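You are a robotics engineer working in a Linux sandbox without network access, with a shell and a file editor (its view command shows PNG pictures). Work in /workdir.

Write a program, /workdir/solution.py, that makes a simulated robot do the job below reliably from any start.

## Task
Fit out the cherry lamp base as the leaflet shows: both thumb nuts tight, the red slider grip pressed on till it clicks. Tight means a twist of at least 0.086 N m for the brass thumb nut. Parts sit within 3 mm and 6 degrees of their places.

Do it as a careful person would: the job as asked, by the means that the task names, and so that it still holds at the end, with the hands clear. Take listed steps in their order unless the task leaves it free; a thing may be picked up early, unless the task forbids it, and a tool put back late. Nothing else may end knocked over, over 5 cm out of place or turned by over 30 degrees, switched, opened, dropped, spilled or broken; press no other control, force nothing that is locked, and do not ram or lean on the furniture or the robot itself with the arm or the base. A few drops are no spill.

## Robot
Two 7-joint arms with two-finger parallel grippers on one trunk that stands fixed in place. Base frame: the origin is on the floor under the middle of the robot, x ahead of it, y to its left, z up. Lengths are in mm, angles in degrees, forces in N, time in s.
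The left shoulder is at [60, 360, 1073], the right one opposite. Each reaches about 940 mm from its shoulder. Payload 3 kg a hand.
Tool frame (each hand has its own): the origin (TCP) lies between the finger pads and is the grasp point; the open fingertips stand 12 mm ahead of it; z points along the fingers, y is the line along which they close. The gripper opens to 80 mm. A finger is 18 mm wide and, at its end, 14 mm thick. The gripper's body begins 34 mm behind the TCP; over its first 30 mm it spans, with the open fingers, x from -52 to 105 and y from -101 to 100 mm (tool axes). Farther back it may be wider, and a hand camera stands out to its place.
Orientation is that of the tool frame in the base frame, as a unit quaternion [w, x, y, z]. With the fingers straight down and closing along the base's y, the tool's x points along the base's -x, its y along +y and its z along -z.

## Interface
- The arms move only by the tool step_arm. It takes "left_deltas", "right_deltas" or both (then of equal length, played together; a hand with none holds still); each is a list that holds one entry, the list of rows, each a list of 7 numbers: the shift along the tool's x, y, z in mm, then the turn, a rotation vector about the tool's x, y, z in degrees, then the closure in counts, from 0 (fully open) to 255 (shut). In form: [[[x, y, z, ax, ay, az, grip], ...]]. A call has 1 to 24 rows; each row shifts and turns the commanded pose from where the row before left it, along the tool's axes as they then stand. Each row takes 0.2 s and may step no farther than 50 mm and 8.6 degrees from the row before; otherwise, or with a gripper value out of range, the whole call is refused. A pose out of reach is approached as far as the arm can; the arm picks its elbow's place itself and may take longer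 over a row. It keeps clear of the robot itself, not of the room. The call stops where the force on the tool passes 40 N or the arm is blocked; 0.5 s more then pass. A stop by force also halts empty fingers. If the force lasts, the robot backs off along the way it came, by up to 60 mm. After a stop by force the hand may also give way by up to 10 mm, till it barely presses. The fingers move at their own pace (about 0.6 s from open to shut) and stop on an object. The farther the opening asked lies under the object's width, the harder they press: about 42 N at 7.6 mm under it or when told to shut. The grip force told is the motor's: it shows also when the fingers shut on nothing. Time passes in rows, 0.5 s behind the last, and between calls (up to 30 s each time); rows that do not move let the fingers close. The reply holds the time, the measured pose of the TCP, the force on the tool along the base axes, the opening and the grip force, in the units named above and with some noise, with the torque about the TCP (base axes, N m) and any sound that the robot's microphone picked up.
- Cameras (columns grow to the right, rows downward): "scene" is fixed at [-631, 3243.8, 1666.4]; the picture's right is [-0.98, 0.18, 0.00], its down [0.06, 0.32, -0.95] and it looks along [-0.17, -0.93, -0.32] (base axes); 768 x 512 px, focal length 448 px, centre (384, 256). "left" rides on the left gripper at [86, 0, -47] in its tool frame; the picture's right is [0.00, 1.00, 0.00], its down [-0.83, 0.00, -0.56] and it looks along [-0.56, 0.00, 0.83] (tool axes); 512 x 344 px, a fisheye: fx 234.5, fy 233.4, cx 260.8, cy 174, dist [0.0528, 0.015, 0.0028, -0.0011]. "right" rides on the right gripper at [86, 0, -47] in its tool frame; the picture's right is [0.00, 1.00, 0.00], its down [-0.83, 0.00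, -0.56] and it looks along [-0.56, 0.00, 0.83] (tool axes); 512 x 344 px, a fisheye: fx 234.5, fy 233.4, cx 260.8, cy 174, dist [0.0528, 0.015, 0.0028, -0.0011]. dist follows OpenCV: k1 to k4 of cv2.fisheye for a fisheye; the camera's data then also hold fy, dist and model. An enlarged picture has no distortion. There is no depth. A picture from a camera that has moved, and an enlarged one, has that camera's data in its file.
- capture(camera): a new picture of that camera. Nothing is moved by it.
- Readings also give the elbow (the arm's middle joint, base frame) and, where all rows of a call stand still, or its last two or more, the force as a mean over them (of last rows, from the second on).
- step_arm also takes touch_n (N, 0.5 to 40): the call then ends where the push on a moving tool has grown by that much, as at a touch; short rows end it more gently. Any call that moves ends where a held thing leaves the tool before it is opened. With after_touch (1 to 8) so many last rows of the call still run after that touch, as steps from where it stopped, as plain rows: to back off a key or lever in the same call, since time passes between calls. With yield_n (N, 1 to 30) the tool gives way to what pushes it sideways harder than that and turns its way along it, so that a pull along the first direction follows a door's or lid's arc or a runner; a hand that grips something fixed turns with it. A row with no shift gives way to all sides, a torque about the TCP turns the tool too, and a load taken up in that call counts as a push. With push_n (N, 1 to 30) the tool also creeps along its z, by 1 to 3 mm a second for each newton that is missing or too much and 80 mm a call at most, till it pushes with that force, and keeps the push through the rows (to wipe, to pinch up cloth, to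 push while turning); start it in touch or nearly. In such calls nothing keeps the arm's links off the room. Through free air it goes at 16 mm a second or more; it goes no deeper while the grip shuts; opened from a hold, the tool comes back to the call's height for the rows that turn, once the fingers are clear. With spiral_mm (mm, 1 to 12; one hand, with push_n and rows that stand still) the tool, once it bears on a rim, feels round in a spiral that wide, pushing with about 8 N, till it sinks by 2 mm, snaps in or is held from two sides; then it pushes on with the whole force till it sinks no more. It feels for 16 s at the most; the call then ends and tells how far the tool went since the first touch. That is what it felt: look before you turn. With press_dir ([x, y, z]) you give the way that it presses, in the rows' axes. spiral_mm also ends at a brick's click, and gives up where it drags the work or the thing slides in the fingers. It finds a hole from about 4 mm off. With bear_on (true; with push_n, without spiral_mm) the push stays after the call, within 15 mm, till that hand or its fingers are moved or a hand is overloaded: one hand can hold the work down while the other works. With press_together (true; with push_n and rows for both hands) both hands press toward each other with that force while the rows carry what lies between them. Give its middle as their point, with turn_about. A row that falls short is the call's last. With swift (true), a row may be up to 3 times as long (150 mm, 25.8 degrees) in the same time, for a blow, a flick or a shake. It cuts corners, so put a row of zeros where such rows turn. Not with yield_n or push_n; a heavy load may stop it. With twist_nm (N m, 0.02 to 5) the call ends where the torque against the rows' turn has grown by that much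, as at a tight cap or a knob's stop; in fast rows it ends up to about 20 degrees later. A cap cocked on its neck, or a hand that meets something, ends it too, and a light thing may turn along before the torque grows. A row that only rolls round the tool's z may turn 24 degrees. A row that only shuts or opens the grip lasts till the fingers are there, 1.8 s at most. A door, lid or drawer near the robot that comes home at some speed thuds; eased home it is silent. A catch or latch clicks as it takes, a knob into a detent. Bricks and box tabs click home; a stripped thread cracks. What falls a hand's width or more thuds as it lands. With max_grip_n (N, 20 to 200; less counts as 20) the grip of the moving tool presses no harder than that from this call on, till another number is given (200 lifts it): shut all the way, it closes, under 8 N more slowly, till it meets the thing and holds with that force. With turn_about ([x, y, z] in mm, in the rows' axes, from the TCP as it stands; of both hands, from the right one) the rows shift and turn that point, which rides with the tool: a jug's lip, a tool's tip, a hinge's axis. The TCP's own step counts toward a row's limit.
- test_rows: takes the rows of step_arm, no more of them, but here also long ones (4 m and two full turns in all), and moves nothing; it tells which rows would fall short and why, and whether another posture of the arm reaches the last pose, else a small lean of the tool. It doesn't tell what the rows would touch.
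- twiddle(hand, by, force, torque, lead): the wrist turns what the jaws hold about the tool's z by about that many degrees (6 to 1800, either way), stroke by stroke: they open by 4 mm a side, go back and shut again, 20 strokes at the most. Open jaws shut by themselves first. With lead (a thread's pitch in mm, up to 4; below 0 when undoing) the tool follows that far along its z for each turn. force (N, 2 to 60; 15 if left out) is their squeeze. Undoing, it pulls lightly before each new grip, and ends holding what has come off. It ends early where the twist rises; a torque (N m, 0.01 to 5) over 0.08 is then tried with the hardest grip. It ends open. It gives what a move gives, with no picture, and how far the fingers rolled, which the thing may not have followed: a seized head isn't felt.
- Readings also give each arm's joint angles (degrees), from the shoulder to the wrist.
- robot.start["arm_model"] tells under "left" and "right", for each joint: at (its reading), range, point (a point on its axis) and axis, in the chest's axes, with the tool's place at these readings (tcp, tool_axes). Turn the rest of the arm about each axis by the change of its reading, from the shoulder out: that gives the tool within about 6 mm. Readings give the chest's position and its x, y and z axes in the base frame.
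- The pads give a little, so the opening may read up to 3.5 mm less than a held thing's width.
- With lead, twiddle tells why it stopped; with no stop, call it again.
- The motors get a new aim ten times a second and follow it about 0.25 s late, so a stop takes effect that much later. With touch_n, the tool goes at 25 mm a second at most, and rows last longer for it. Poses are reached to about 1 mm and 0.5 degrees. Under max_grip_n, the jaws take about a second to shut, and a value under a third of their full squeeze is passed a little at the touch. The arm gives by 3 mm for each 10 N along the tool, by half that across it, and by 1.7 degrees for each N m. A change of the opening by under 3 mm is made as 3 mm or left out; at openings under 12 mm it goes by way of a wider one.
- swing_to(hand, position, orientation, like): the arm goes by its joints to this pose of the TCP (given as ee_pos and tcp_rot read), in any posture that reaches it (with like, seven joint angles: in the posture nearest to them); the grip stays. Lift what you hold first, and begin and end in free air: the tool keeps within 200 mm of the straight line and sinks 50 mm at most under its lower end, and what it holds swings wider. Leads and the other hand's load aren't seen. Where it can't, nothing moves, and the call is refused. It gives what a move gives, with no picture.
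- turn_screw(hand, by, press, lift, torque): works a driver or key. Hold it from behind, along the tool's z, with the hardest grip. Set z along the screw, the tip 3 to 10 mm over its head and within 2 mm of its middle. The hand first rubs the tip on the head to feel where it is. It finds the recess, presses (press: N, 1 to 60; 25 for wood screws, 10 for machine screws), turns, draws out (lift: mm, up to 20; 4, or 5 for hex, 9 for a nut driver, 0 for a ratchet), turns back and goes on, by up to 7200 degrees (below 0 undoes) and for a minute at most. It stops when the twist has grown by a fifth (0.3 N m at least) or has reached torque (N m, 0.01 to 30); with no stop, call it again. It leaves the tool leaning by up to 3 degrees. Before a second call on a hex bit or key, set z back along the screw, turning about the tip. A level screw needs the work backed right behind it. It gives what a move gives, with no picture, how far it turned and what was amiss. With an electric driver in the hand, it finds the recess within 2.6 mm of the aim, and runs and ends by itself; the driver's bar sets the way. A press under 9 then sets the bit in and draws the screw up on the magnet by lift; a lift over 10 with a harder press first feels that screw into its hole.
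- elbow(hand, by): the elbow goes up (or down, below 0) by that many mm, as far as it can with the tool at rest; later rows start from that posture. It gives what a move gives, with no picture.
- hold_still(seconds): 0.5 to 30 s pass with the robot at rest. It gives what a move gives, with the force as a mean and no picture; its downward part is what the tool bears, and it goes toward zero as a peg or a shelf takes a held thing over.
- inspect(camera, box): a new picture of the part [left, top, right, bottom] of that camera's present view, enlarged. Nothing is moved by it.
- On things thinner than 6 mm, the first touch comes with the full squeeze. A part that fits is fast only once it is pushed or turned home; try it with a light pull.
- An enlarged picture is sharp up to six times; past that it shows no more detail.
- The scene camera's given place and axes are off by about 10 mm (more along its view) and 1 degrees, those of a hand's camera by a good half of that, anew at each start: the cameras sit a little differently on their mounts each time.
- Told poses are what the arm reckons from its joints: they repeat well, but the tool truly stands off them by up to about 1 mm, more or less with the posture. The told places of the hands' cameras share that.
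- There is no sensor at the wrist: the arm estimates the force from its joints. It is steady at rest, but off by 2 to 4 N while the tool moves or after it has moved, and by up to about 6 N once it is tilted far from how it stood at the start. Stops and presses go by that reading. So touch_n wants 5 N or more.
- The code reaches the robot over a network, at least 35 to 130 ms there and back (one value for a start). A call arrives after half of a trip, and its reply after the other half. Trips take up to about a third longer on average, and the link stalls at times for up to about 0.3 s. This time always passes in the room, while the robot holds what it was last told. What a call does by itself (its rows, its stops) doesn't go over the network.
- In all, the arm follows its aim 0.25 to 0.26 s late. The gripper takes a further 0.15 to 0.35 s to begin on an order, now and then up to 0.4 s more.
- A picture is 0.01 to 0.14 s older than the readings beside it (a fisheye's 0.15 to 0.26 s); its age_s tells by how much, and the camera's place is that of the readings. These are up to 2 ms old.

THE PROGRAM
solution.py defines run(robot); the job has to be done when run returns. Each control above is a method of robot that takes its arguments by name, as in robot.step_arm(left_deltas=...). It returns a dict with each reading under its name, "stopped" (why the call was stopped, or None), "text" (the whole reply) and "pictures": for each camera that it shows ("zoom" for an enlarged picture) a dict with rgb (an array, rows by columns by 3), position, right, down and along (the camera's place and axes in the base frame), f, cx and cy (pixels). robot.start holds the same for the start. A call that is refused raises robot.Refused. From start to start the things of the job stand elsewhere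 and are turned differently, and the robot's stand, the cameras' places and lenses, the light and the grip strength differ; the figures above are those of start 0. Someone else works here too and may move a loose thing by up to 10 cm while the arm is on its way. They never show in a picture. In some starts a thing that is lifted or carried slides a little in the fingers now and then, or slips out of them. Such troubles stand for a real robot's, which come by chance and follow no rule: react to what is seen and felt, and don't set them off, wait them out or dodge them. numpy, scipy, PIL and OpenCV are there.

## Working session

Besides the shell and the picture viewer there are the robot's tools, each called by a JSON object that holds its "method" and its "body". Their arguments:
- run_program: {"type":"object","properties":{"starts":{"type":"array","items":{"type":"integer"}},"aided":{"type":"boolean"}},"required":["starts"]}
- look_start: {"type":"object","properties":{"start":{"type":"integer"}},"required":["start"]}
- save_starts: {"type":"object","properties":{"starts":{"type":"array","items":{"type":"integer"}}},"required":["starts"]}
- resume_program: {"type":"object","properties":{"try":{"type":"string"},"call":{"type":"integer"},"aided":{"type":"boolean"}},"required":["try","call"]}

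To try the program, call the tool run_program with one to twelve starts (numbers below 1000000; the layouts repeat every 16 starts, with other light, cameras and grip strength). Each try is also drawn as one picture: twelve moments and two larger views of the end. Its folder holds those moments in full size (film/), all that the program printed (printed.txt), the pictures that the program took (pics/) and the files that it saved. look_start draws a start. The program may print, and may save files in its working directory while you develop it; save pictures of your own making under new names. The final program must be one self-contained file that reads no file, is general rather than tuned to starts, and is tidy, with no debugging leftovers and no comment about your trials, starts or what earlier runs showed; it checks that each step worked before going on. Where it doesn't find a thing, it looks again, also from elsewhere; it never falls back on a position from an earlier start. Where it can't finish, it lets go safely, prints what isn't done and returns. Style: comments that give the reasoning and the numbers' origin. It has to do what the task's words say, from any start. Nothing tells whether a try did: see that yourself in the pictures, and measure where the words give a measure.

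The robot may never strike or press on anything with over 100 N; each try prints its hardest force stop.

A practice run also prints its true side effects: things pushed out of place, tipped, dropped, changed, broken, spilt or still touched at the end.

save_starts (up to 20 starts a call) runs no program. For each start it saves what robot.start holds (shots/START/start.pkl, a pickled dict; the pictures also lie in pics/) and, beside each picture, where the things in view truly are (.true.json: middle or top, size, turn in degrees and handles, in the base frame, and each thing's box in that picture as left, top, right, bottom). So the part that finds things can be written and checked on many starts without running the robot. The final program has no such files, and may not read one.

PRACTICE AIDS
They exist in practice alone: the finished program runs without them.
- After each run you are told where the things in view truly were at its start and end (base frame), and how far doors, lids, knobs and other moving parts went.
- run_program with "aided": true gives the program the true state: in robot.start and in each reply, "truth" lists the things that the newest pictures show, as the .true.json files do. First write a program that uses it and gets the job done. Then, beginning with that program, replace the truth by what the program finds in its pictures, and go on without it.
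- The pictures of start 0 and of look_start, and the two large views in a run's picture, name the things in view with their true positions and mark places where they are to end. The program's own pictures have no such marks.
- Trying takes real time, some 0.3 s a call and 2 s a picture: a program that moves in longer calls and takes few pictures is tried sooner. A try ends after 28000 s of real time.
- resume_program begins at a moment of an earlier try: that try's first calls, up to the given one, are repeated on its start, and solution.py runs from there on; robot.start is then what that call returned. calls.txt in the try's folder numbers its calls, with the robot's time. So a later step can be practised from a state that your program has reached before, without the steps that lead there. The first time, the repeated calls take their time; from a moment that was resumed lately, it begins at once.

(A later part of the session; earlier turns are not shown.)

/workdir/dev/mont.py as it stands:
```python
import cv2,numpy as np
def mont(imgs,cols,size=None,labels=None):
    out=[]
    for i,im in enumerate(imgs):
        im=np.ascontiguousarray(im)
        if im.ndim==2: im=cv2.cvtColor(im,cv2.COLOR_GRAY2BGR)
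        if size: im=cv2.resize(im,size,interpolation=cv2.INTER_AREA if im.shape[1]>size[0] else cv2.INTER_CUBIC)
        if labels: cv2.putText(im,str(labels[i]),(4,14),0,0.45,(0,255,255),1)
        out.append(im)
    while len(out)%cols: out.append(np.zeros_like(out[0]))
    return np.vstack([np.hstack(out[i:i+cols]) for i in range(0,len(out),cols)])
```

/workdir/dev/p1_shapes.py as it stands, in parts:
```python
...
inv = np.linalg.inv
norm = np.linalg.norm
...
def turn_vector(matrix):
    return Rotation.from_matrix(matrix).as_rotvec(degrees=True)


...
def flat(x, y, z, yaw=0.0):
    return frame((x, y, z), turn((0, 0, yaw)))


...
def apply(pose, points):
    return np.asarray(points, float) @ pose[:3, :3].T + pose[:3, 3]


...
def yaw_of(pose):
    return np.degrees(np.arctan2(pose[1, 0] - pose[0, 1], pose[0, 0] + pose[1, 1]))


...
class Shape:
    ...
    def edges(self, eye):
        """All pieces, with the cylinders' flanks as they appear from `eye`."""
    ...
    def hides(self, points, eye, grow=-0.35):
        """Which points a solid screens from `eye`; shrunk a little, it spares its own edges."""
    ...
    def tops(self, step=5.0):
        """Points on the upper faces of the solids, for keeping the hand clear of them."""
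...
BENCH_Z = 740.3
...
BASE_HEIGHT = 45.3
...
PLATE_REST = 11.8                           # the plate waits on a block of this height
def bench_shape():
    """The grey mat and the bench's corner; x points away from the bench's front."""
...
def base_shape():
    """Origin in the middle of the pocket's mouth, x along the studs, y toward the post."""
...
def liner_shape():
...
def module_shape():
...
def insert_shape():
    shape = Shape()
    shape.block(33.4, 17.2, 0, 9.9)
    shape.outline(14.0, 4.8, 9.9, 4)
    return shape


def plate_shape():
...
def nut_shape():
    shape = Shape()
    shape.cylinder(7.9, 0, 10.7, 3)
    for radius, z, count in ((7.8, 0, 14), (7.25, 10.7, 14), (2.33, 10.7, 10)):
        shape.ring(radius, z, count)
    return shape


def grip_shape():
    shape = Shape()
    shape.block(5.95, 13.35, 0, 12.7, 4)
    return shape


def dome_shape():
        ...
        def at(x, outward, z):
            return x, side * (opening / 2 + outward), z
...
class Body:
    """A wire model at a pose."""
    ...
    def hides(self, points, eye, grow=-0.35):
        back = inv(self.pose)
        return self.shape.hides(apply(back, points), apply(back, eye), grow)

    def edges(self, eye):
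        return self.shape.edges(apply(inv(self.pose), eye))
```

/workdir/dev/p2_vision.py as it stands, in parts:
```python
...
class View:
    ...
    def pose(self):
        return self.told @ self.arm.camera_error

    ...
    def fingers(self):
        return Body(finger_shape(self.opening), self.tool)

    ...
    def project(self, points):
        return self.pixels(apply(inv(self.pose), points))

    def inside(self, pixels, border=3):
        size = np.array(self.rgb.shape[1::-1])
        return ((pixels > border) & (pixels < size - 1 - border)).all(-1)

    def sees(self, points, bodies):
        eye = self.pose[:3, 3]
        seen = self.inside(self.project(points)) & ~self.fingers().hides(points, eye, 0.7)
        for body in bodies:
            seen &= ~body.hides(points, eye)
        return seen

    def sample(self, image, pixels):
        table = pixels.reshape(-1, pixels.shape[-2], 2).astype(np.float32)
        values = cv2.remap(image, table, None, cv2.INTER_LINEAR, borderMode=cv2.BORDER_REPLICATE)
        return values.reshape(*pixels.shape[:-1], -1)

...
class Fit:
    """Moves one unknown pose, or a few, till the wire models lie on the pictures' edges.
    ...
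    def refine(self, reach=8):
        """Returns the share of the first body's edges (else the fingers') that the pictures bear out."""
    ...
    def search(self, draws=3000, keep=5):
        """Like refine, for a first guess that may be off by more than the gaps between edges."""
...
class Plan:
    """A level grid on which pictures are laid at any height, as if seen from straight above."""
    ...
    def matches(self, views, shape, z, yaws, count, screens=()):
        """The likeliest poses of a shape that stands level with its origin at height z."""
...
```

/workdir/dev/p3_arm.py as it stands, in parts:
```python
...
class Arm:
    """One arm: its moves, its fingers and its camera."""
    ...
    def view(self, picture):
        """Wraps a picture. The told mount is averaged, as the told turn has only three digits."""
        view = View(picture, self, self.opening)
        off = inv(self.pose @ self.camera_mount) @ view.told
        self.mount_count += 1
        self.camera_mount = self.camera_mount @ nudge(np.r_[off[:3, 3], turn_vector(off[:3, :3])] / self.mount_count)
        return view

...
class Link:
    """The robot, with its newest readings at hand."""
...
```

View /workdir/dev/v.png

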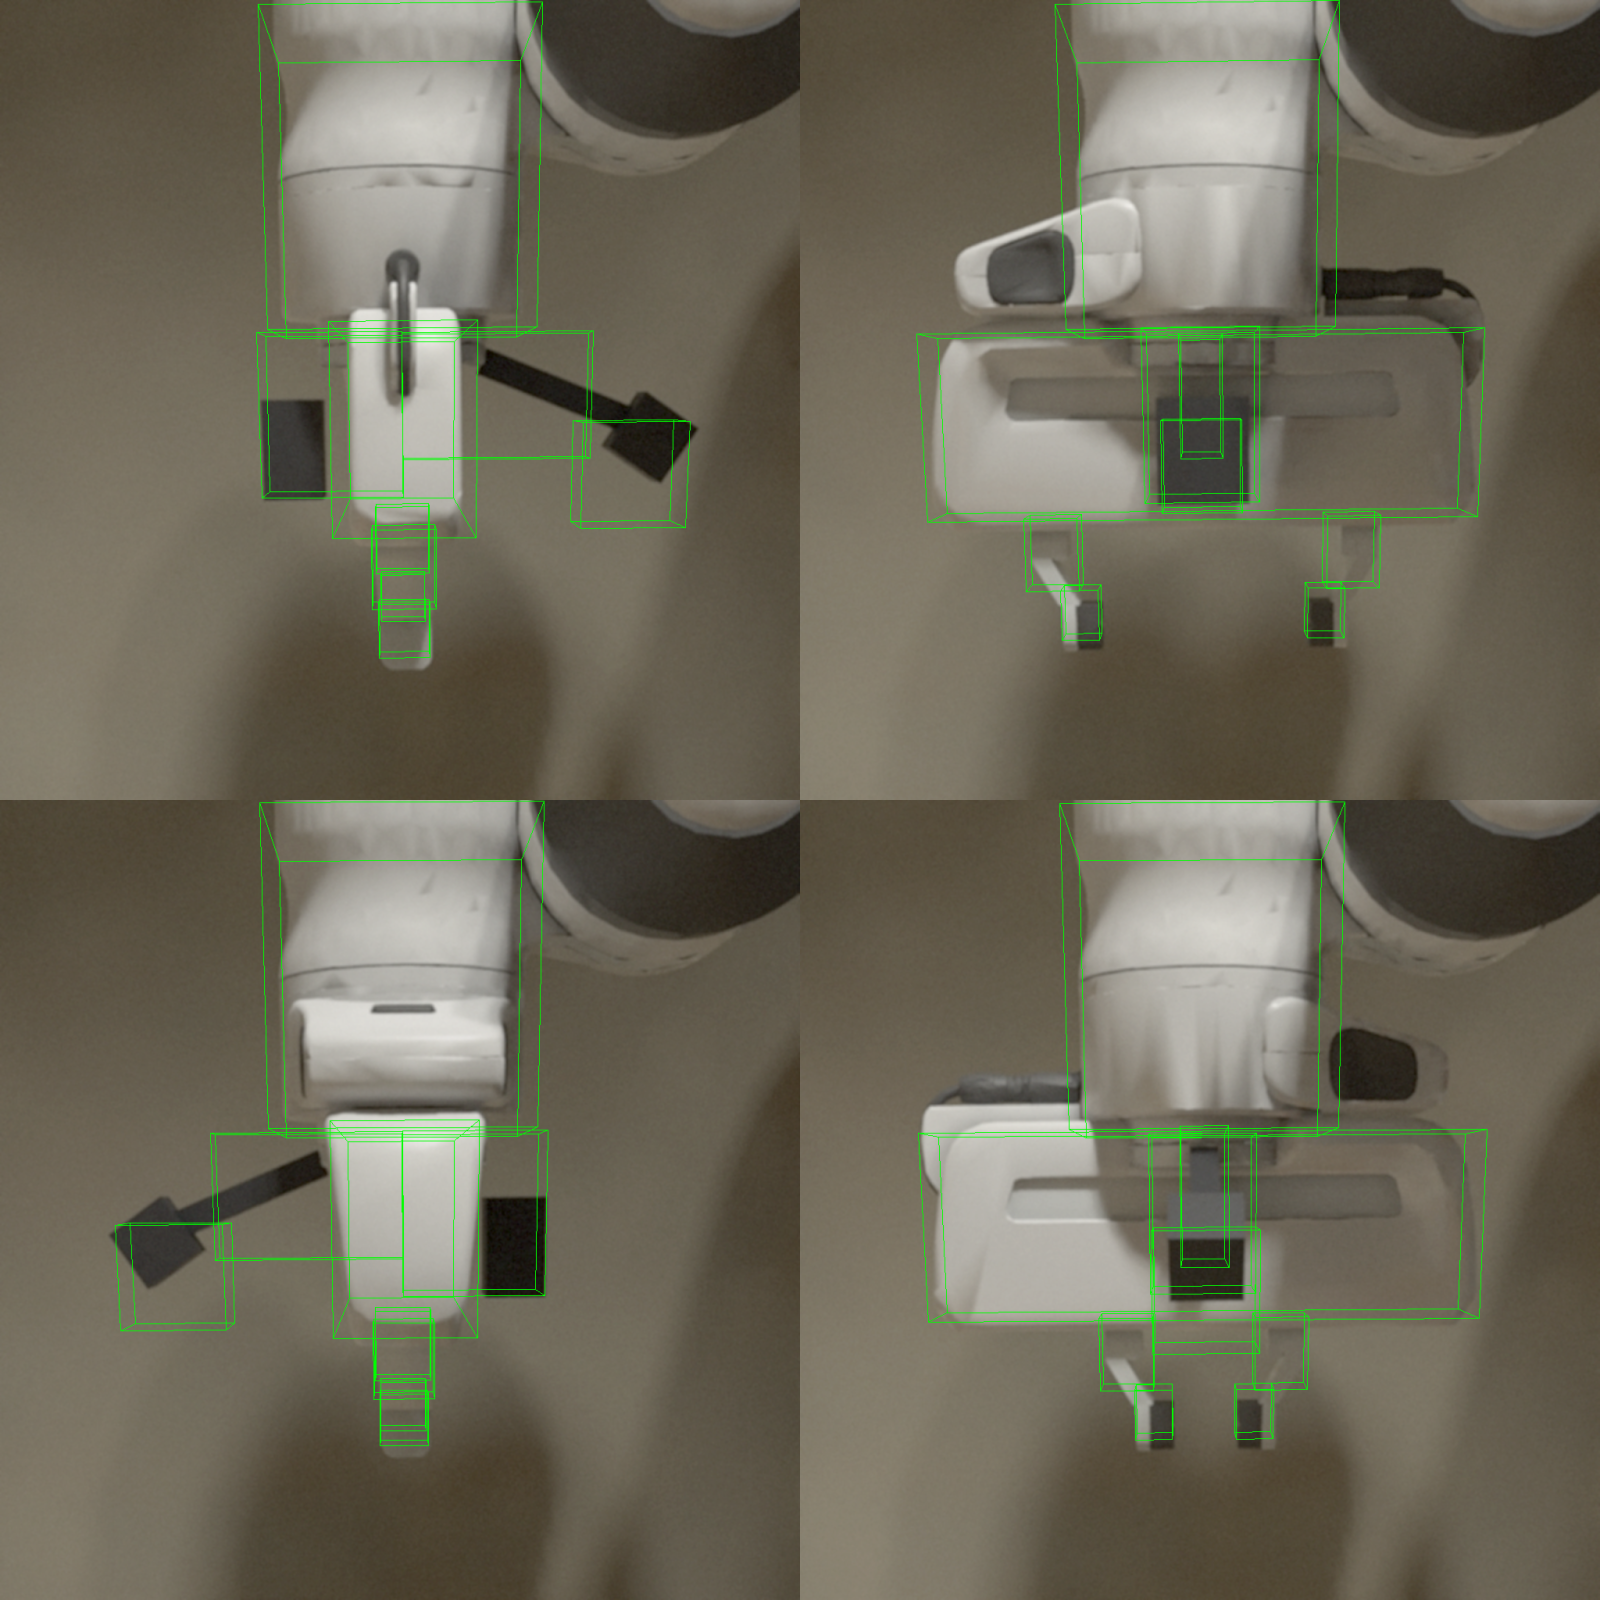

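View /workdir/dev/v2.png

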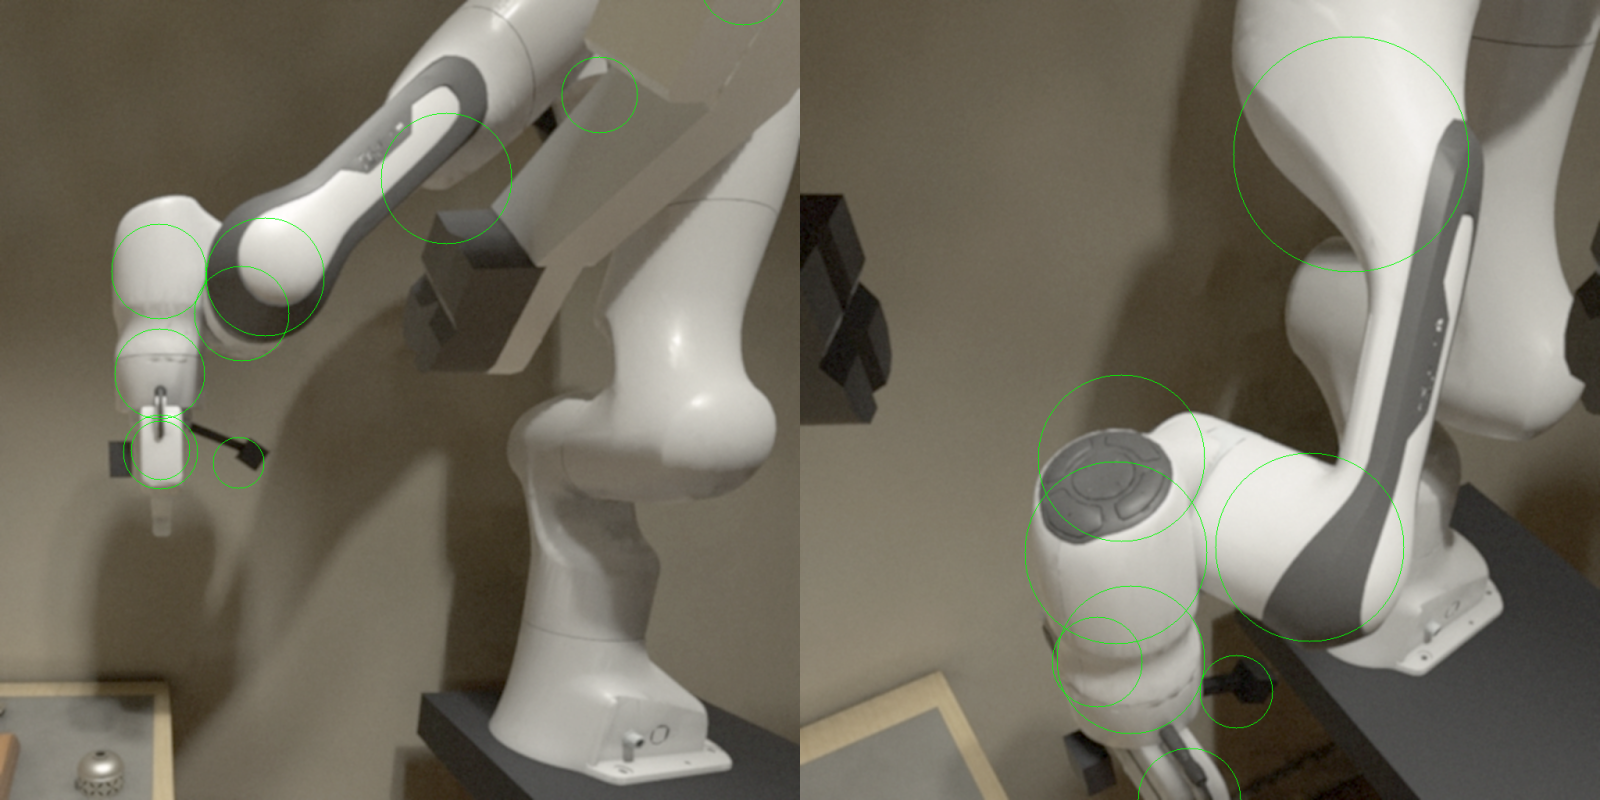

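```bash
cd /workdir/dev
cat > load.py <<'E'
import pickle,time,json,sys
from mont import *
exec(''.join(open(f'/workdir/dev/{f}.py').read() for f in ('p1_shapes','p2_vision','p3_arm','p4_room')))
np.set_printoptions(suppress=True,linewidth=170,precision=2)
class R_: pass
NAMES={'cherry lamp base':'base','pocket liner':'liner','dimmer module':'module','dimmer insert':'insert','stepped switch plate':'plate','pierced dome':'dome','brass thumb nut':'nut','slider grip':'grip'}
def load(s):
    st,out,tr=pickle.load(open(f'/workdir/dev/data/scan{s}.pkl','rb'))
    r=R_(); r.start=st; link=Link(r); arms=[Arm(link,n) for n in('left','right')]
    fish=[];zoom=[]
    for n,f,z,rd in out:
        link.last=rd; a=arms[n=='right']; fish.append(a.view(f)); zoom.append(a.view(z))
    return link,arms,fish,zoom,tr
def true_bench(s):
    return flat(727,294,BENCH_Z,45) if s==13 else flat(722+50*(s in(5,10)),-208-50*(s in(2,6)),BENCH_Z)
E
cat > t_det.py <<'E'
from load import *
for s in map(int,sys.argv[1:]):
    link,arms,fish,zoom,tr=load(s); t0=time.time()
    for a in arms: Fit([],[],camera=[4,4,4,.6,.6,.6],finger_views=[a.first_view]).search()
    views=[a.first_view for a in arms]
    m=Plan(flat(0,0,BENCH_Z),(250,1250),(-850,850),4.).matches(views,bench_shape(),0,np.arange(-70,71,1.),3)
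    b=Body(bench_shape(),m[0][1])
    e0=[a.camera_error for a in arms]
    for a in arms[::-1]:
        mine=[v for v in zoom if v.arm is a]
        if not mine: continue
        first=a is zoom[0].arm
        f=Fit(mine,[(b,[8,8,.1,.01,.01,1] if first else [.5,.5,.1,.01,.01,.05])],camera=[2,2,2,.6,.6,.6],finger_views=[a.first_view]+[v for v in fish if v.arm is a][:2]); sup=f.refine(24)
        print('  ',a.name,f.support,(f.state*f.spread)[1],a.camera_error[:3,3],turn_vector(a.camera_error[:3,:3]))
    print(s,(inv(true_bench(s))@b.pose)[:3,3],round(yaw_of(b.pose),2),round(time.time()-t0,1))
E
python t_det.py 0 1 2 3 4 5 6 7 8 9 10 11 12 13 14 15
```

```text
   right [0.51 0.9 ] [-0.71  0.38 -0.16  0.28  0.32 -0.15] [ 3.81 -3.94  0.26] [ 0.45  0.59 -0.16]
   left [0.48 0.81] [-0.5   0.17 -0.3   0.07  0.26  0.01] [-1.82 -0.03 -6.51] [-0.09  0.26  0.23]
0 [-19.5   -0.17   0.01] -0.01 0.6
   right [0.73 0.85] [-0.35  0.18 -0.    0.12  0.16 -0.06] [3.02 1.78 0.7 ] [0.1  0.41 0.06]
   left [0.75 0.88] [-0.01 -0.58  0.2  -0.36  0.04  0.05] [-5.83 -4.1  -3.16] [-0.31 -0.23  0.15]
1 [-0.87  0.5   0.01] 0.13 0.6
   right [0.66 0.85] [ 0.6   0.47 -0.35  0.28 -0.34 -0.01] [-1.57  0.97 -4.46] [ 0.18 -0.59 -0.28]
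   left [0.7  0.89] [ 0.51 -0.14  0.12 -0.09 -0.16  0.19] [1.82 1.5  4.51] [-0.09 -0.17  0.03]
2 [ 1.19  0.96 -0.  ] 0.1 0.7
   right [0.69 0.83] [-1.04  0.41 -0.11  0.25  0.38 -0.3 ] [-3.75  0.01 -4.94] [ 0.18  0.18 -0.46]
   left [0.63 0.84] [-0.17  0.83 -0.62  0.54  0.15  0.13] [-3.36 -2.59 -7.27] [0.5  0.16 0.44]
3 [-0.28  0.91  0.02] 0.09 0.6
   right [0.68 0.88] [ 0.52  0.74 -0.34  0.48 -0.22  0.08] [ 5.47 -4.56 -3.26] [0.66 0.   0.12]
   left [0.68 0.92] [ 0.39 -0.15  0.13 -0.09 -0.22  0.03] [-0.09 -2.55 -0.6 ] [-0.03 -0.1   0.26]
4 [-1.61 -0.42  0.03] -0.05 0.6
   right [0.67 0.89] [ 0.5  -0.46  0.26 -0.34 -0.26  0.09] [-3.98  7.28  9.88] [-0.42 -0.36  0.53]
   left [0.65 0.81] [-0.9   0.91 -0.39  0.6   0.54  0.01] [-1.28  6.45  3.68] [0.46 0.65 0.2 ]
5 [-3.05 -0.19 -0.01] -0.33 0.6
   right [0.83 0.9 ] [ 0.22 -0.03  0.1   0.   -0.11  0.03] [ 0.75 -7.07  4.24] [ 0.39 -0.08  0.06]
   left [0.69 0.73] [ 0.43  1.07 -0.54  0.62 -0.12  0.17] [ 6.87  7.41 -8.1 ] [0.24 0.17 0.13]
6 [-1.1   0.26  0.02] 0.05 0.6
   right [0.7  0.84] [-0.35 -0.73  0.29 -0.41  0.17 -0.02] [-0.86 -2.68 -5.56] [-0.49  0.18  0.06]
   left [0.67 0.86] [ 0.18  0.51 -0.58  0.34 -0.17 -0.15] [  5.34  -4.79 -11.46] [ 0.33 -0.19 -0.75]
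7 [-1.02  0.53  0.  ] 0.13 0.6
   right [0.66 0.9 ] [-1.34  0.11  0.14  0.05  0.65 -0.12] [-5.36  2.08 -2.53] [-0.05  0.71  0.43]
   left [0.59 0.87] [-0.71 -0.32  0.36 -0.25  0.43 -0.09] [ 0.49 -2.85 21.38] [ 0.29  0.51 -0.15]
8 [-1.04 -0.07  0.01] 0.01 0.6
   right [0.79 0.82] [-0.62  0.16  0.06  0.13  0.12 -0.33] [-7.51 -3.6  -1.69] [ 0.23 -0.23 -0.28]
   left [0.84 0.92] [ 0.63  0.05 -0.09  0.06 -0.2   0.23] [-1.53 -4.47 -2.8 ] [ 0.21 -0.08  0.74]
9 [-0.55  0.15  0.02] 0.05 0.6
   right [0.43 0.89] [ 0.69 -0.22  0.3  -0.2  -0.34  0.11] [ 5.25  3.4  10.69] [-0.12 -0.11  0.16]
   left [0.57 0.82] [-1.67 -0.8   0.53 -0.55  0.85 -0.11] [-5.55  2.17 -1.13] [-0.74  0.83  0.36]
10 [3.71 1.67 0.01] 0.35 0.6
   right [0.67 0.89] [ 1.32  1.71 -0.46  1.02 -0.59  0.19] [10.12  0.34 -4.12] [ 1.03 -0.28  0.01]
   left [0.68 0.9 ] [-1.04  1.04 -0.74  0.66  0.56  0.01] [-5.14 -5.75 -9.39] [0.73 0.57 0.42]
11 [-5.48  0.36  0.03] 0.06 0.6
   right [0.78 0.9 ] [ 0.16 -0.29  0.31 -0.19 -0.18 -0.09] [-0.74 -5.08  8.81] [ 0.21 -0.42 -0.41]
   left [0.65 0.85] [ 0.25 -0.51  0.2  -0.32  0.    0.17] [ 1.11 -5.53  1.42] [-0.18  0.21  0.51]
12 [-0.61  0.54 -0.01] 0.07 0.6
   left [0.37 0.88] [-1.    0.62 -0.12  0.44  0.46 -0.24] [-3.32  6.31 14.52] [ 0.48  0.36 -0.15]
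13 [-4.74 -0.31  0.  ] 46.12 0.6
   right [0.51 0.85] [-0.04 -0.45  0.33 -0.31 -0.09 -0.16] [ 0.74 -4.12  4.83] [-0.12 -0.13 -0.35]
   left [0.5  0.85] [ 1.02  0.76 -0.36  0.44 -0.57 -0.02] [ 4.57  4.19 -1.06] [ 0.29 -0.56 -0.37]
14 [-20.48  -0.75   0.  ] 0.1 0.6
   right [0.81 0.88] [-0.89 -0.32  0.19 -0.2   0.42 -0.09] [-4.1  -0.68 -7.39] [-0.34  0.46  0.35]
   left [0.69 0.91] [-0.77 -0.05  0.09 -0.02  0.37 -0.09] [-2.55  0.86 -1.09] [-0.09  0.37 -0.09]
15 [-1.73 -0.17  0.02] -0.01 0.6
```

```bash
cd /workdir/dev; cat > t_det.py <<'E'
from load import *
KINDS={'base':(base_shape(),BASE_HEIGHT,np.arange(-180,180,2.),2.),'liner':(liner_shape(),0,np.arange(0,180,4.),1.5),'module':(module_shape(),0,np.arange(0,180,3.),1.5),
'insert':(insert_shape(),0,np.arange(0,180,4.),1.5),'plate':(plate_shape(),PLATE_REST,np.arange(0,180,2.),1.5),'nut':(nut_shape(),0,[0],1.5),'grip':(grip_shape(),0,np.arange(0,180,8.),1.5),'dome':(dome_shape(),0,[0],1.5)}
def calibrate(s):
    link,arms,fish,zoom,tr=load(s); t0=time.time()
    for a in arms: Fit([],[],camera=[4,4,4,.6,.6,.6],finger_views=[a.first_view]).search()
    views=[a.first_view for a in arms]
    m=Plan(flat(0,0,BENCH_Z),(250,1250),(-850,850),4.).matches(views,bench_shape(),0,np.arange(-70,71,1.),3)
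    b=Body(bench_shape(),m[0][1])
    for a in arms[::-1]:
        mine=[v for v in zoom if v.arm is a]
        if not mine: continue
        first=a is zoom[0].arm
        if first: Fit(mine,[(b,[12,8,.1,.01,.01,1])]).search()
        f=Fit(mine,[(b,[4,4,.1,.01,.01,.5] if first else [.5,.5,.1,.01,.01,.05])],camera=[2,2,2,.6,.6,.6],finger_views=[a.first_view]+[v for v in fish if v.arm is a][:2]); sup=f.refine(12)
    return link,arms,fish,zoom,tr,b
if __name__=='__main__':
  for s in map(int,sys.argv[1:]):
    t0=time.time(); link,arms,fish,zoom,tr,b=calibrate(s)
    print(s,(inv(true_bench(s))@b.pose)[:3,3],round(yaw_of(b.pose),2),round(time.time()-t0,1))
    plan=Plan(b.pose,(-215,215),(-340,480),1.5)
    for k,(shape,z,yaws,cell) in KINDS.items():
        t0=time.time(); m=plan.matches(zoom,shape,z,yaws,6)
        T=[np.array(t['centre'][:2]) for t in tr if NAMES.get(t['name'])==k]
        o=[]
        for sc,p in m:
            c=apply(p,(0,26.1*(k=='base'),0))[:2]; d=min(norm(c-t) for t in T)
            o.append(f'{sc:.2f}'+(f'[{d:.0f}]' if d<8 else ''))
        print('   ',k,' '.join(o),round(time.time()-t0,1))
E
python t_det.py 0 13 15 9
```

```text
0 [-0.1   0.02  0.07] 0.01 0.9
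    base 0.47[1] 0.21 0.20 0.19 0.17 0.17 1.7
    liner 0.56[1] 0.48 0.35 0.34 0.33 0.31 0.4
    module 0.44[0] 0.30 0.25 0.24 0.23 0.23 0.6
    insert 0.68[2] 0.41 0.35 0.35 0.34 0.32 0.2
    plate 0.49[2] 0.26 0.24 0.24 0.23 0.23 1.2
    nut 0.44[2] 0.36[3] 0.36 0.29 0.23 0.21 0.0
    grip 0.50[2] 0.46 0.41 0.39 0.37 0.36 0.0
    dome 0.41[2] 0.30 0.22 0.20 0.20 0.20 0.2
13 [-29.24  -0.93   0.01] 45.88 1.1
    base 0.44[1] 0.20 0.20 0.18 0.16 0.15 1.8
    liner 0.46 0.44[2] 0.34 0.31 0.31 0.29 0.4
    module 0.36[2] 0.32 0.25 0.24 0.22 0.21 0.6
    insert 0.66[1] 0.42 0.35 0.34 0.31 0.30 0.2
    plate 0.44[2] 0.22 0.21 0.20 0.20 0.20 1.2
    nut 0.45[0] 0.44[1] 0.26 0.23 0.20 0.18 0.0
    grip 0.50 0.40 0.38 0.37[1] 0.35 0.34 0.0
    dome 0.45[1] 0.25 0.24 0.22 0.20 0.19 0.2
15 [-1.79 -0.21 -0.  ] -0.01 0.9
    base 0.50[1] 0.28 0.24 0.21 0.21 0.19 1.8
    liner 0.58[1] 0.53 0.36 0.36 0.34 0.30 0.4
    module 0.47[0] 0.31 0.26 0.26 0.26 0.26 0.7
    insert 0.72[1] 0.41 0.37 0.34 0.34 0.33 0.2
    plate 0.45[2] 0.30 0.24 0.24 0.24 0.24 1.1
    nut 0.31[0] 0.30 0.21 0.19 0.15 0.15 0.0
    grip 0.49 0.49[1] 0.43 0.40 0.38 0.36 0.0
    dome 0.55[1] 0.29 0.24 0.22 0.21 0.20 0.1
9 [-0.5   0.15  0.05] 0.05 0.9
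    base 0.46[1] 0.23 0.21 0.20 0.19 0.18 1.9
    liner 0.57[1] 0.50 0.35 0.32 0.31 0.29 0.4
    module 0.45[1] 0.31 0.26 0.25 0.24 0.24 0.6
    insert 0.71[1] 0.43 0.34 0.33 0.32 0.31 0.2
    plate 0.46[0] 0.24 0.23 0.23 0.22 0.22 1.2
    nut 0.45[1] 0.29 0.18 0.15 0.15 0.15[5] 0.0
    grip 0.51 0.46[1] 0.41 0.40 0.37 0.35 0.0
    dome 0.53[1] 0.26 0.23 0.21 0.18 0.18 0.2
```

```bash
cd /workdir/dev; cat >> load.py <<'E'
def draw(view,bodies,k=1,gamma=0.7,screens=None):
    im=cv2.resize((255*(view.rgb[...,::-1]/255)**gamma).astype(np.uint8),None,fx=k,fy=k,interpolation=cv2.INTER_CUBIC)
    for b in bodies:
        p=apply(b.pose,b.edges(view.pose[:3,3])); p=p[view.sees(p[:,::2],bodies if screens is None else screens).all(1)]
        for q in (view.project(p)+.5)*k-.5:
            cv2.polylines(im,[(q[1:4]*16).astype(np.int32)],False,(0,255,0),1,cv2.LINE_AA,4)
    return im[::-1,::-1]
E
python - <<'E'
from t_det import *
link,arms,fish,zoom,tr,b=calibrate(13)
cv2.imwrite('v.png',mont([draw(zoom[i],[b]) for i in (0,2,5)],3))
E
```

```text
(no output)
```

View /workdir/dev/v.png

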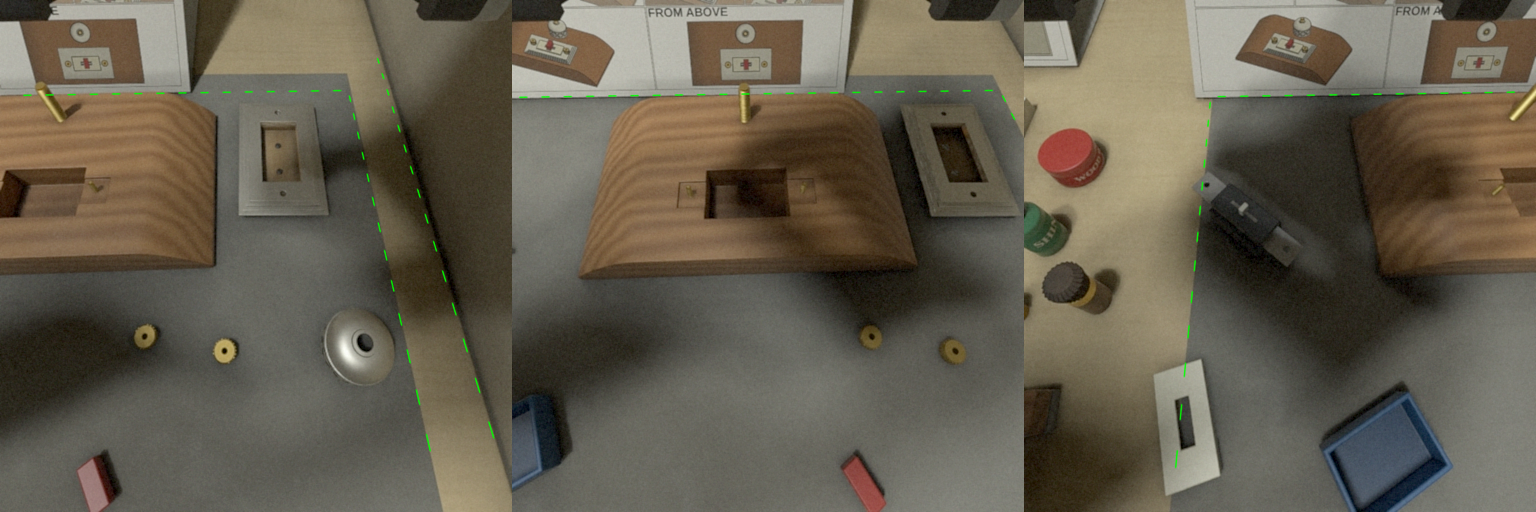

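```bash
cd /workdir/dev; cat >> p2_vision.py <<'E'


def stereo(first, second):
    """Points on the things that two pictures, taken a step apart, both show."""
    focal, width, height = 260.0, 720, 420
    step = second.pose[:3, 3] - first.pose[:3, 3]
    across = step / norm(step)
    down = np.cross(first.pose[:3, 2], across)
    down /= norm(down)
    axes = np.column_stack([across, down, np.cross(across, down)])
    column, row = np.meshgrid(np.arange(width) - width / 2, np.arange(height) - height / 2)
    rays = np.dstack([column / focal, row / focal, 1 + 0 * row]) @ axes.T
    images, valid = [], []
    for view in (first, second):
        eye = view.pose[:3, 3]
        far = eye + 500 * cv2.resize(rays, None, fx=1 / 4, fy=1 / 4)
        pixels = view.project(far)
        fine = view.log.mean(2)
        fine -= cv2.GaussianBlur(fine, (0, 0), 4)       # drops the arm's shadow, which moves along
        image = cv2.remap(fine, cv2.resize(pixels.astype(np.float32), (width, height)), None, cv2.INTER_LINEAR)
        shows = view.inside(pixels, 6) & ~view.fingers().hides(far, eye, 5)
        valid.append(cv2.resize(shows.astype(np.float32), (width, height)) > 0.99)
        images.append((128 + 100 * np.tanh(image * valid[-1] / 0.15)).astype(np.uint8))
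    matcher = cv2.StereoSGBM_create(minDisparity=16, numDisparities=96, blockSize=5, P1=200, P2=1200,
                                    disp12MaxDiff=1, preFilterCap=40, uniquenessRatio=15,
                                    speckleWindowSize=30, speckleRange=1, mode=cv2.STEREO_SGBM_MODE_HH)
    shift = matcher.compute(*images).astype(np.float32) / 16
    # Only where both pictures show the same edge across the step is the depth really measured.
    table = np.dstack([column + width / 2 - shift, row + height / 2]).astype(np.float32)
    a, b = (cv2.Sobel(image, cv2.CV_32F, 1, 0) for image in images)
    b = cv2.remap(b, table, None, cv2.INTER_LINEAR)
    ab, aa, bb = (cv2.GaussianBlur(p, (0, 0), 1.5) for p in (a * b, a * a, b * b))
    good = (shift > 17) & valid[0] & (2 * ab > 0.8 * (aa + bb + 2 * np.median(aa[valid[0]])))
    good &= cv2.remap(valid[1].astype(np.uint8), table, None, cv2.INTER_NEAREST) > 0
    return first.pose[:3, 3] + rays[good] * (focal * norm(step) / shift[good, None])
E
cat > t_st.py <<'E'
from load import *
import matplotlib; from matplotlib import cm
ims=[]
for s in map(int,sys.argv[1:]):
    link,arms,fish,zoom,tr=load(s); t0=time.time()
    for a in arms: Fit([],[],camera=[4,4,4,.6,.6,.6],finger_views=[a.first_view]).search()
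    P=[stereo(a,b) for a,b in zip(fish,fish[1:]) if a.arm is b.arm]
    print(s,[len(p) for p in P],time.time()-t0)
    B=true_bench(s); H=np.full((330,460),-20.)
    for p in P:
        q=apply(inv(B),p); i=((400-q[:,0])/2).astype(int); j=((560-q[:,1])/2).astype(int); ok=(i>=0)&(i<330)&(j>=0)&(j<460)
        np.maximum.at(H,(i[ok],j[ok]),q[ok,2])
    im=cv2.applyColorMap((H.clip(0,127)*2).astype(np.uint8),cv2.COLORMAP_TURBO); im[H<-19]=0
    ims.append(im)
cv2.imwrite('v.png',mont(ims,2,(782,561)))
E
sed -i '/matplotlib/d' t_st.py; python t_st.py 0 3 13 15
```

```text
0 [42586, 48334, 49692, 49585, 35404, 35430, 36660] 1.1564068794250488
3 [25087, 30172, 35242, 33597, 37861, 39221, 37436] 1.1882379055023193
13 [18217, 25796, 23790, 26331, 27357, 30300, 29111, 29742] 1.2668063640594482
15 [50707, 56401, 56044, 54606, 41638, 40135, 38927] 1.1059391498565674
```

View /workdir/dev/v.png

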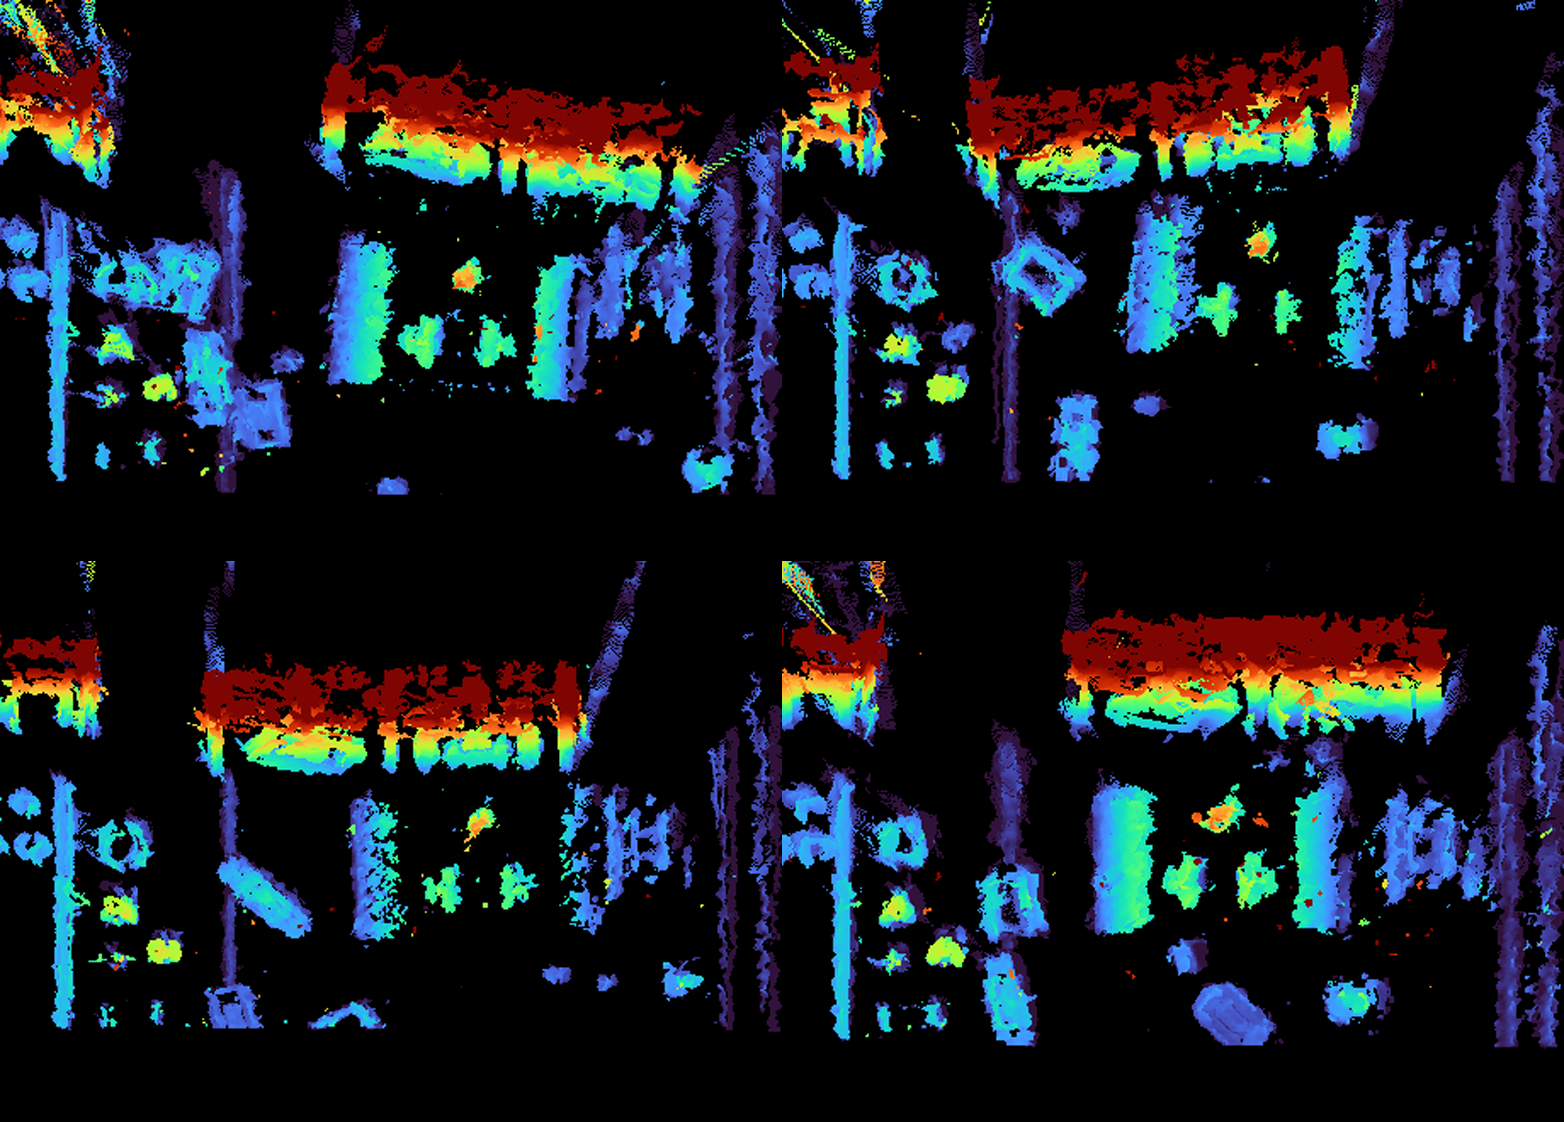

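```bash
cd /workdir/dev; cat > t_det.py <<'E'
from load import *
KINDS={'base':(base_shape(),BASE_HEIGHT,np.arange(-180,180,2.),2.),'plate':(plate_shape(),PLATE_REST,np.arange(0,180,2.),1.5),'module':(module_shape(),0,np.arange(0,180,3.),1.5),
'dome':(dome_shape(),0,[0],1.5),'insert':(insert_shape(),0,np.arange(0,180,4.),1.5),'liner':(liner_shape(),0,np.arange(0,180,4.),1.5),'grip':(grip_shape(),0,np.arange(0,180,8.),1.5),'nut':(nut_shape(),0,[0],1.5)}
LEVEL=[2,2,.3,.05,.05,2]
def calibrate(s):
    link,arms,fish,zoom,tr=load(s); t0=time.time()
    for a in arms: Fit([],[],camera=[4,4,4,.6,.6,.6],finger_views=[a.first_view]).search()
    views=[a.first_view for a in arms]
    m=Plan(flat(0,0,BENCH_Z),(250,1250),(-850,850),4.).matches(views,bench_shape(),0,np.arange(-70,71,1.),3)
    b=Body(bench_shape(),m[0][1])
    m=Plan(b.pose,(-230,230),(-340,340),2.).matches(zoom,base_shape(),BASE_HEIGHT,np.arange(-180,180,2.),2)
    base=Body(base_shape(),m[0][1])
    arms.sort(key=lambda a:norm(a.chain.shoulder-base.pose[:3,3]))
    for a in arms:
        mine=[v for v in zoom if v.arm is a]
        if not mine: continue
        f=Fit(mine,[(base,[4,4,.3,.02,.02,2] if a is arms[0] else [.5,.5,.1,.01,.01,.05])],camera=[2,2,2,.6,.6,.6],finger_views=[a.first_view]+[v for v in fish if v.arm is a][:2]); sup=f.refine(10)
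        #print(a.name,f.support,(f.state*f.spread))
    Fit(zoom,[(b,[6,6,.1,.01,.01,1])]).refine(12)
    return link,arms,fish,zoom,tr,b,base
def chroma(view,pts,screens):
    ok=view.sees(pts,screens)
    if ok.sum()<0.5*len(pts): return None
    c=view.sample(view.log,view.project(pts[ok])[None])[0]; return np.median(c,0)
if __name__=='__main__':
  rows=[]
  for s in map(int,sys.argv[1:]):
    t0=time.time(); link,arms,fish,zoom,tr,b,base=calibrate(s)
    T=[t for t in tr if 'base' in t['name']][0]
    print(s,(inv(true_bench(s))@b.pose)[:3,3],round(yaw_of(b.pose),2),apply(base.pose,(0,26.1,0))-T['centre'],round(yaw_of(base.pose)-T['yaw'],1),round(time.time()-t0,1))
    plan=Plan(b.pose,(-230,230),(-340,480),1.5)
    mat=apply(b.pose,[(x,y,0) for x in range(-150,-40,10) for y in range(-280,281,10)])
    white={}
    for a in arms:
        c=[v.sample(v.log,v.project(mat[v.sees(mat,[base])])[None])[0] for v in zoom if v.arm is a and v.sees(mat,[base]).any()]
        if c: c=np.concatenate(c); c=c[c.mean(1)>np.median(c.mean(1))]; white[a]=np.median(c,0)
    for k,(shape,z,yaws,cell) in list(KINDS.items())[1:]:
        m=plan.matches(zoom,shape,z,yaws,8,[base])
        T=[np.array(t['centre'][:2]) for t in tr if NAMES.get(t['name'])==k]
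        for sc,p in m:
            body=Body(shape,p); sup=Fit(zoom,[(body,LEVEL)],[base]).refine(4)
            d=min(norm(body.pose[:2,3]-t) for t in T)
            near=min(tr,key=lambda t:norm(body.pose[:2,3]-t['centre'][:2]))
            cs=[(c-white[v.arm]) for v in zoom for c in [chroma(v,apply(body.pose,shape.tops(3)),[base])] if c is not None]
            c=max(cs,key=lambda c:c.mean()) if cs else np.zeros(3)
            rows.append((k,s,d,sc,sup,c[0]-c[1],c[2]-c[1],c.mean(),near['name'],norm(body.pose[:2,3]-near['centre'][:2])))
  pickle.dump(rows,open(f'data/rows{sys.argv[1]}.pkl','wb'))
E
(OMP_NUM_THREADS=1 python t_det.py 0 1 2 3 4 5 6 7 & OMP_NUM_THREADS=1 python t_det.py 8 9 10 11 12 13 14 15; wait)
python - <<'E'
import pickle,numpy as np
np.set_printoptions(suppress=True,linewidth=170,precision=2)
rows=pickle.load(open('/workdir/dev/data/rows0.pkl','rb'))+pickle.load(open('/workdir/dev/data/rows8.pkl','rb'))
for k in ('plate','module','dome','insert','liner','grip','nut'):
    R=[r for r in rows if r[0]==k]; T=np.array([r[2:8] for r in R if r[2]<5])
    print(k,len(T),'min',T.min(0),'max',T.max(0))
    F=sorted([r for r in R if r[2]>=5],key=lambda r:-r[3]-r[4])[:4]
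    for r in F: print('     ',r[1],np.array(r[2:8]),r[8],round(r[9]))
E
```

```text
0 [-19.77  -0.51   0.01] -0.07 [ 0.02 -1.58  0.62] -0.1 1.9
1 [-1.55  0.49 -0.02] 0.13 [-1.27 -0.08  0.73] 0.4 1.8
2 [ 0.82  1.49 -0.04] 0.13 [0.29 1.54 0.5 ] -0.2 1.9
3 [0.13 1.62 0.04] 0.13 [0.15 1.   0.52] -0.4 1.7
4 [-1.33  0.24  0.02] 0.0 [-0.82 -0.82  0.71] -0.2 1.7
5 [-1.82  0.93 -0.02] 0.04 [-1.26 -0.05  0.55] 0.2 1.7
6 [-1.01  0.74  0.02] 0.03 [-0.13  0.14  0.79] -0.1 1.8
7 [-1.49  0.22  0.01] 0.07 [-0.54 -0.49  0.68] -0.0 1.8
8 [-1.57 -0.15 -0.01] -0.03 [-0.56 -1.01  0.64] -0.2 1.9
9 [-0.56  0.68 -0.01] 0.1 [-0.06 -0.02  0.82] 0.4 1.8
10 [-0.37  1.74 -0.01] 0.25 [0.33 0.58 0.52] 0.1 1.8
11 [-1.42  0.64  0.  ] 0.06 [-0.79  0.38  0.86] 0.1 1.8
12 [-1.33  1.22 -0.05] 0.09 [-0.85  0.29  0.88] 0.4 1.7
13 [-2.97 -1.39 -0.  ] 45.2 [-0.57 -0.7   0.78] -0.3 1.7
14 [-21.63   0.87  -0.  ] 0.1 [-0.55  1.09  0.54] 0.1 1.8
15 [-1.31 -0.34  0.04] -0.01 [-0.48 -0.56  0.64] 0.1 1.8
plate 16 min [ 0.04  0.42  0.41  0.03 -0.06 -0.3 ] max [ 2.97  0.49  0.54  0.04 -0.04  0.07]
      0 [23.7   0.27  0.34  0.07 -0.07 -0.2 ] stepped switch plate 24
      11 [186.29   0.27   0.31   0.04  -0.06   0.13] brass thumb nut 61
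      12 [26.49  0.23  0.35  0.05 -0.05 -0.35] stepped switch plate 26
      8 [27.69  0.23  0.34  0.04 -0.07 -0.29] stepped switch plate 28
module 16 min [ 0.34  0.36  0.53 -0.04  0.05 -0.69] max [ 4.02  0.48  0.71 -0.03  0.08 -0.14]
      5 [224.61   0.32   0.32   0.09  -0.03   0.03] small buffing block 2
      8 [180.62   0.32   0.3    0.07  -0.01   0.08] small buffing block 3
      4 [234.18   0.31   0.31   0.09  -0.02  -0.11] small buffing block 2
      1 [426.88   0.25   0.37   0.16  -0.22  -0.3 ] stepped switch plate 4
dome 15 min [ 0.43  0.41  0.39  0.01 -0.1  -0.28] max [2.09 0.56 0.55 0.06 0.02 0.26]
      14 [477.97   0.33   0.3    0.99  -0.07  -0.27] sealed wax pot 6
      5 [661.62   0.31   0.25   0.98  -0.07  -0.22] sealed wax pot 7
      0 [732.17   0.3    0.25   0.99  -0.06  -0.31] sealed wax pot 7
      8 [480.72   0.29   0.26   0.98  -0.07  -0.24] sealed wax pot 6
insert 16 min [ 0.13  0.39  0.54 -0.01 -0.08 -0.06] max [ 3.25  0.73  0.78  0.03 -0.02  0.75]
      14 [12.18  0.39  0.44 -0.01 -0.02  0.72] dimmer insert 12
      1 [12.    0.35  0.48  0.01 -0.04  0.71] dimmer insert 12
      12 [527.48   0.45   0.38   0.16  -0.22  -0.45] stepped switch plate 10
      14 [ 9.93  0.39  0.43 -0.01 -0.02  0.71] dimmer insert 10
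liner 16 min [ 0.15  0.46  0.33 -0.45  0.24 -0.59] max [ 4.97  0.62  0.62 -0.16  0.44 -0.08]
      14 [250.36   0.51   0.31  -0.    -0.03   0.55] dimmer insert 3
      10 [345.34   0.51   0.29  -0.    -0.02   0.49] dimmer insert 1
      15 [293.58   0.53   0.26   0.01  -0.06   0.24] dimmer insert 2
      9 [292.53   0.51   0.28   0.    -0.03   0.42] dimmer insert 2
grip 17 min [ 0.46  0.37  0.42  0.31 -0.06 -0.72] max [3.33 0.55 0.72 0.9  0.05 0.31]
      14 [419.99   0.44   0.54  -0.01  -0.02   0.73] dimmer insert 9
      14 [421.55   0.46   0.51  -0.01  -0.     0.76] dimmer insert 13
      9 [238.88   0.4    0.53   0.    -0.03   0.7 ] dimmer insert 11
      10 [185.94   0.47   0.46  -0.01  -0.     0.78] dimmer insert 11
nut 32 min [ 0.49  0.16  0.29  0.01 -0.68 -1.18] max [ 4.67  0.47  0.67  0.23 -0.12  0.61]
      7 [236.46   0.3    0.35   0.29  -0.96  -0.41] filler wax stick 1
      8 [283.97   0.28   0.36   0.27  -0.88  -0.44] filler wax stick 2
      11 [401.13   0.29   0.34   0.28  -0.9   -0.49] filler wax stick 1
      0 [386.78   0.36   0.27   0.05  -0.08  -0.37] pierced dome 13
```

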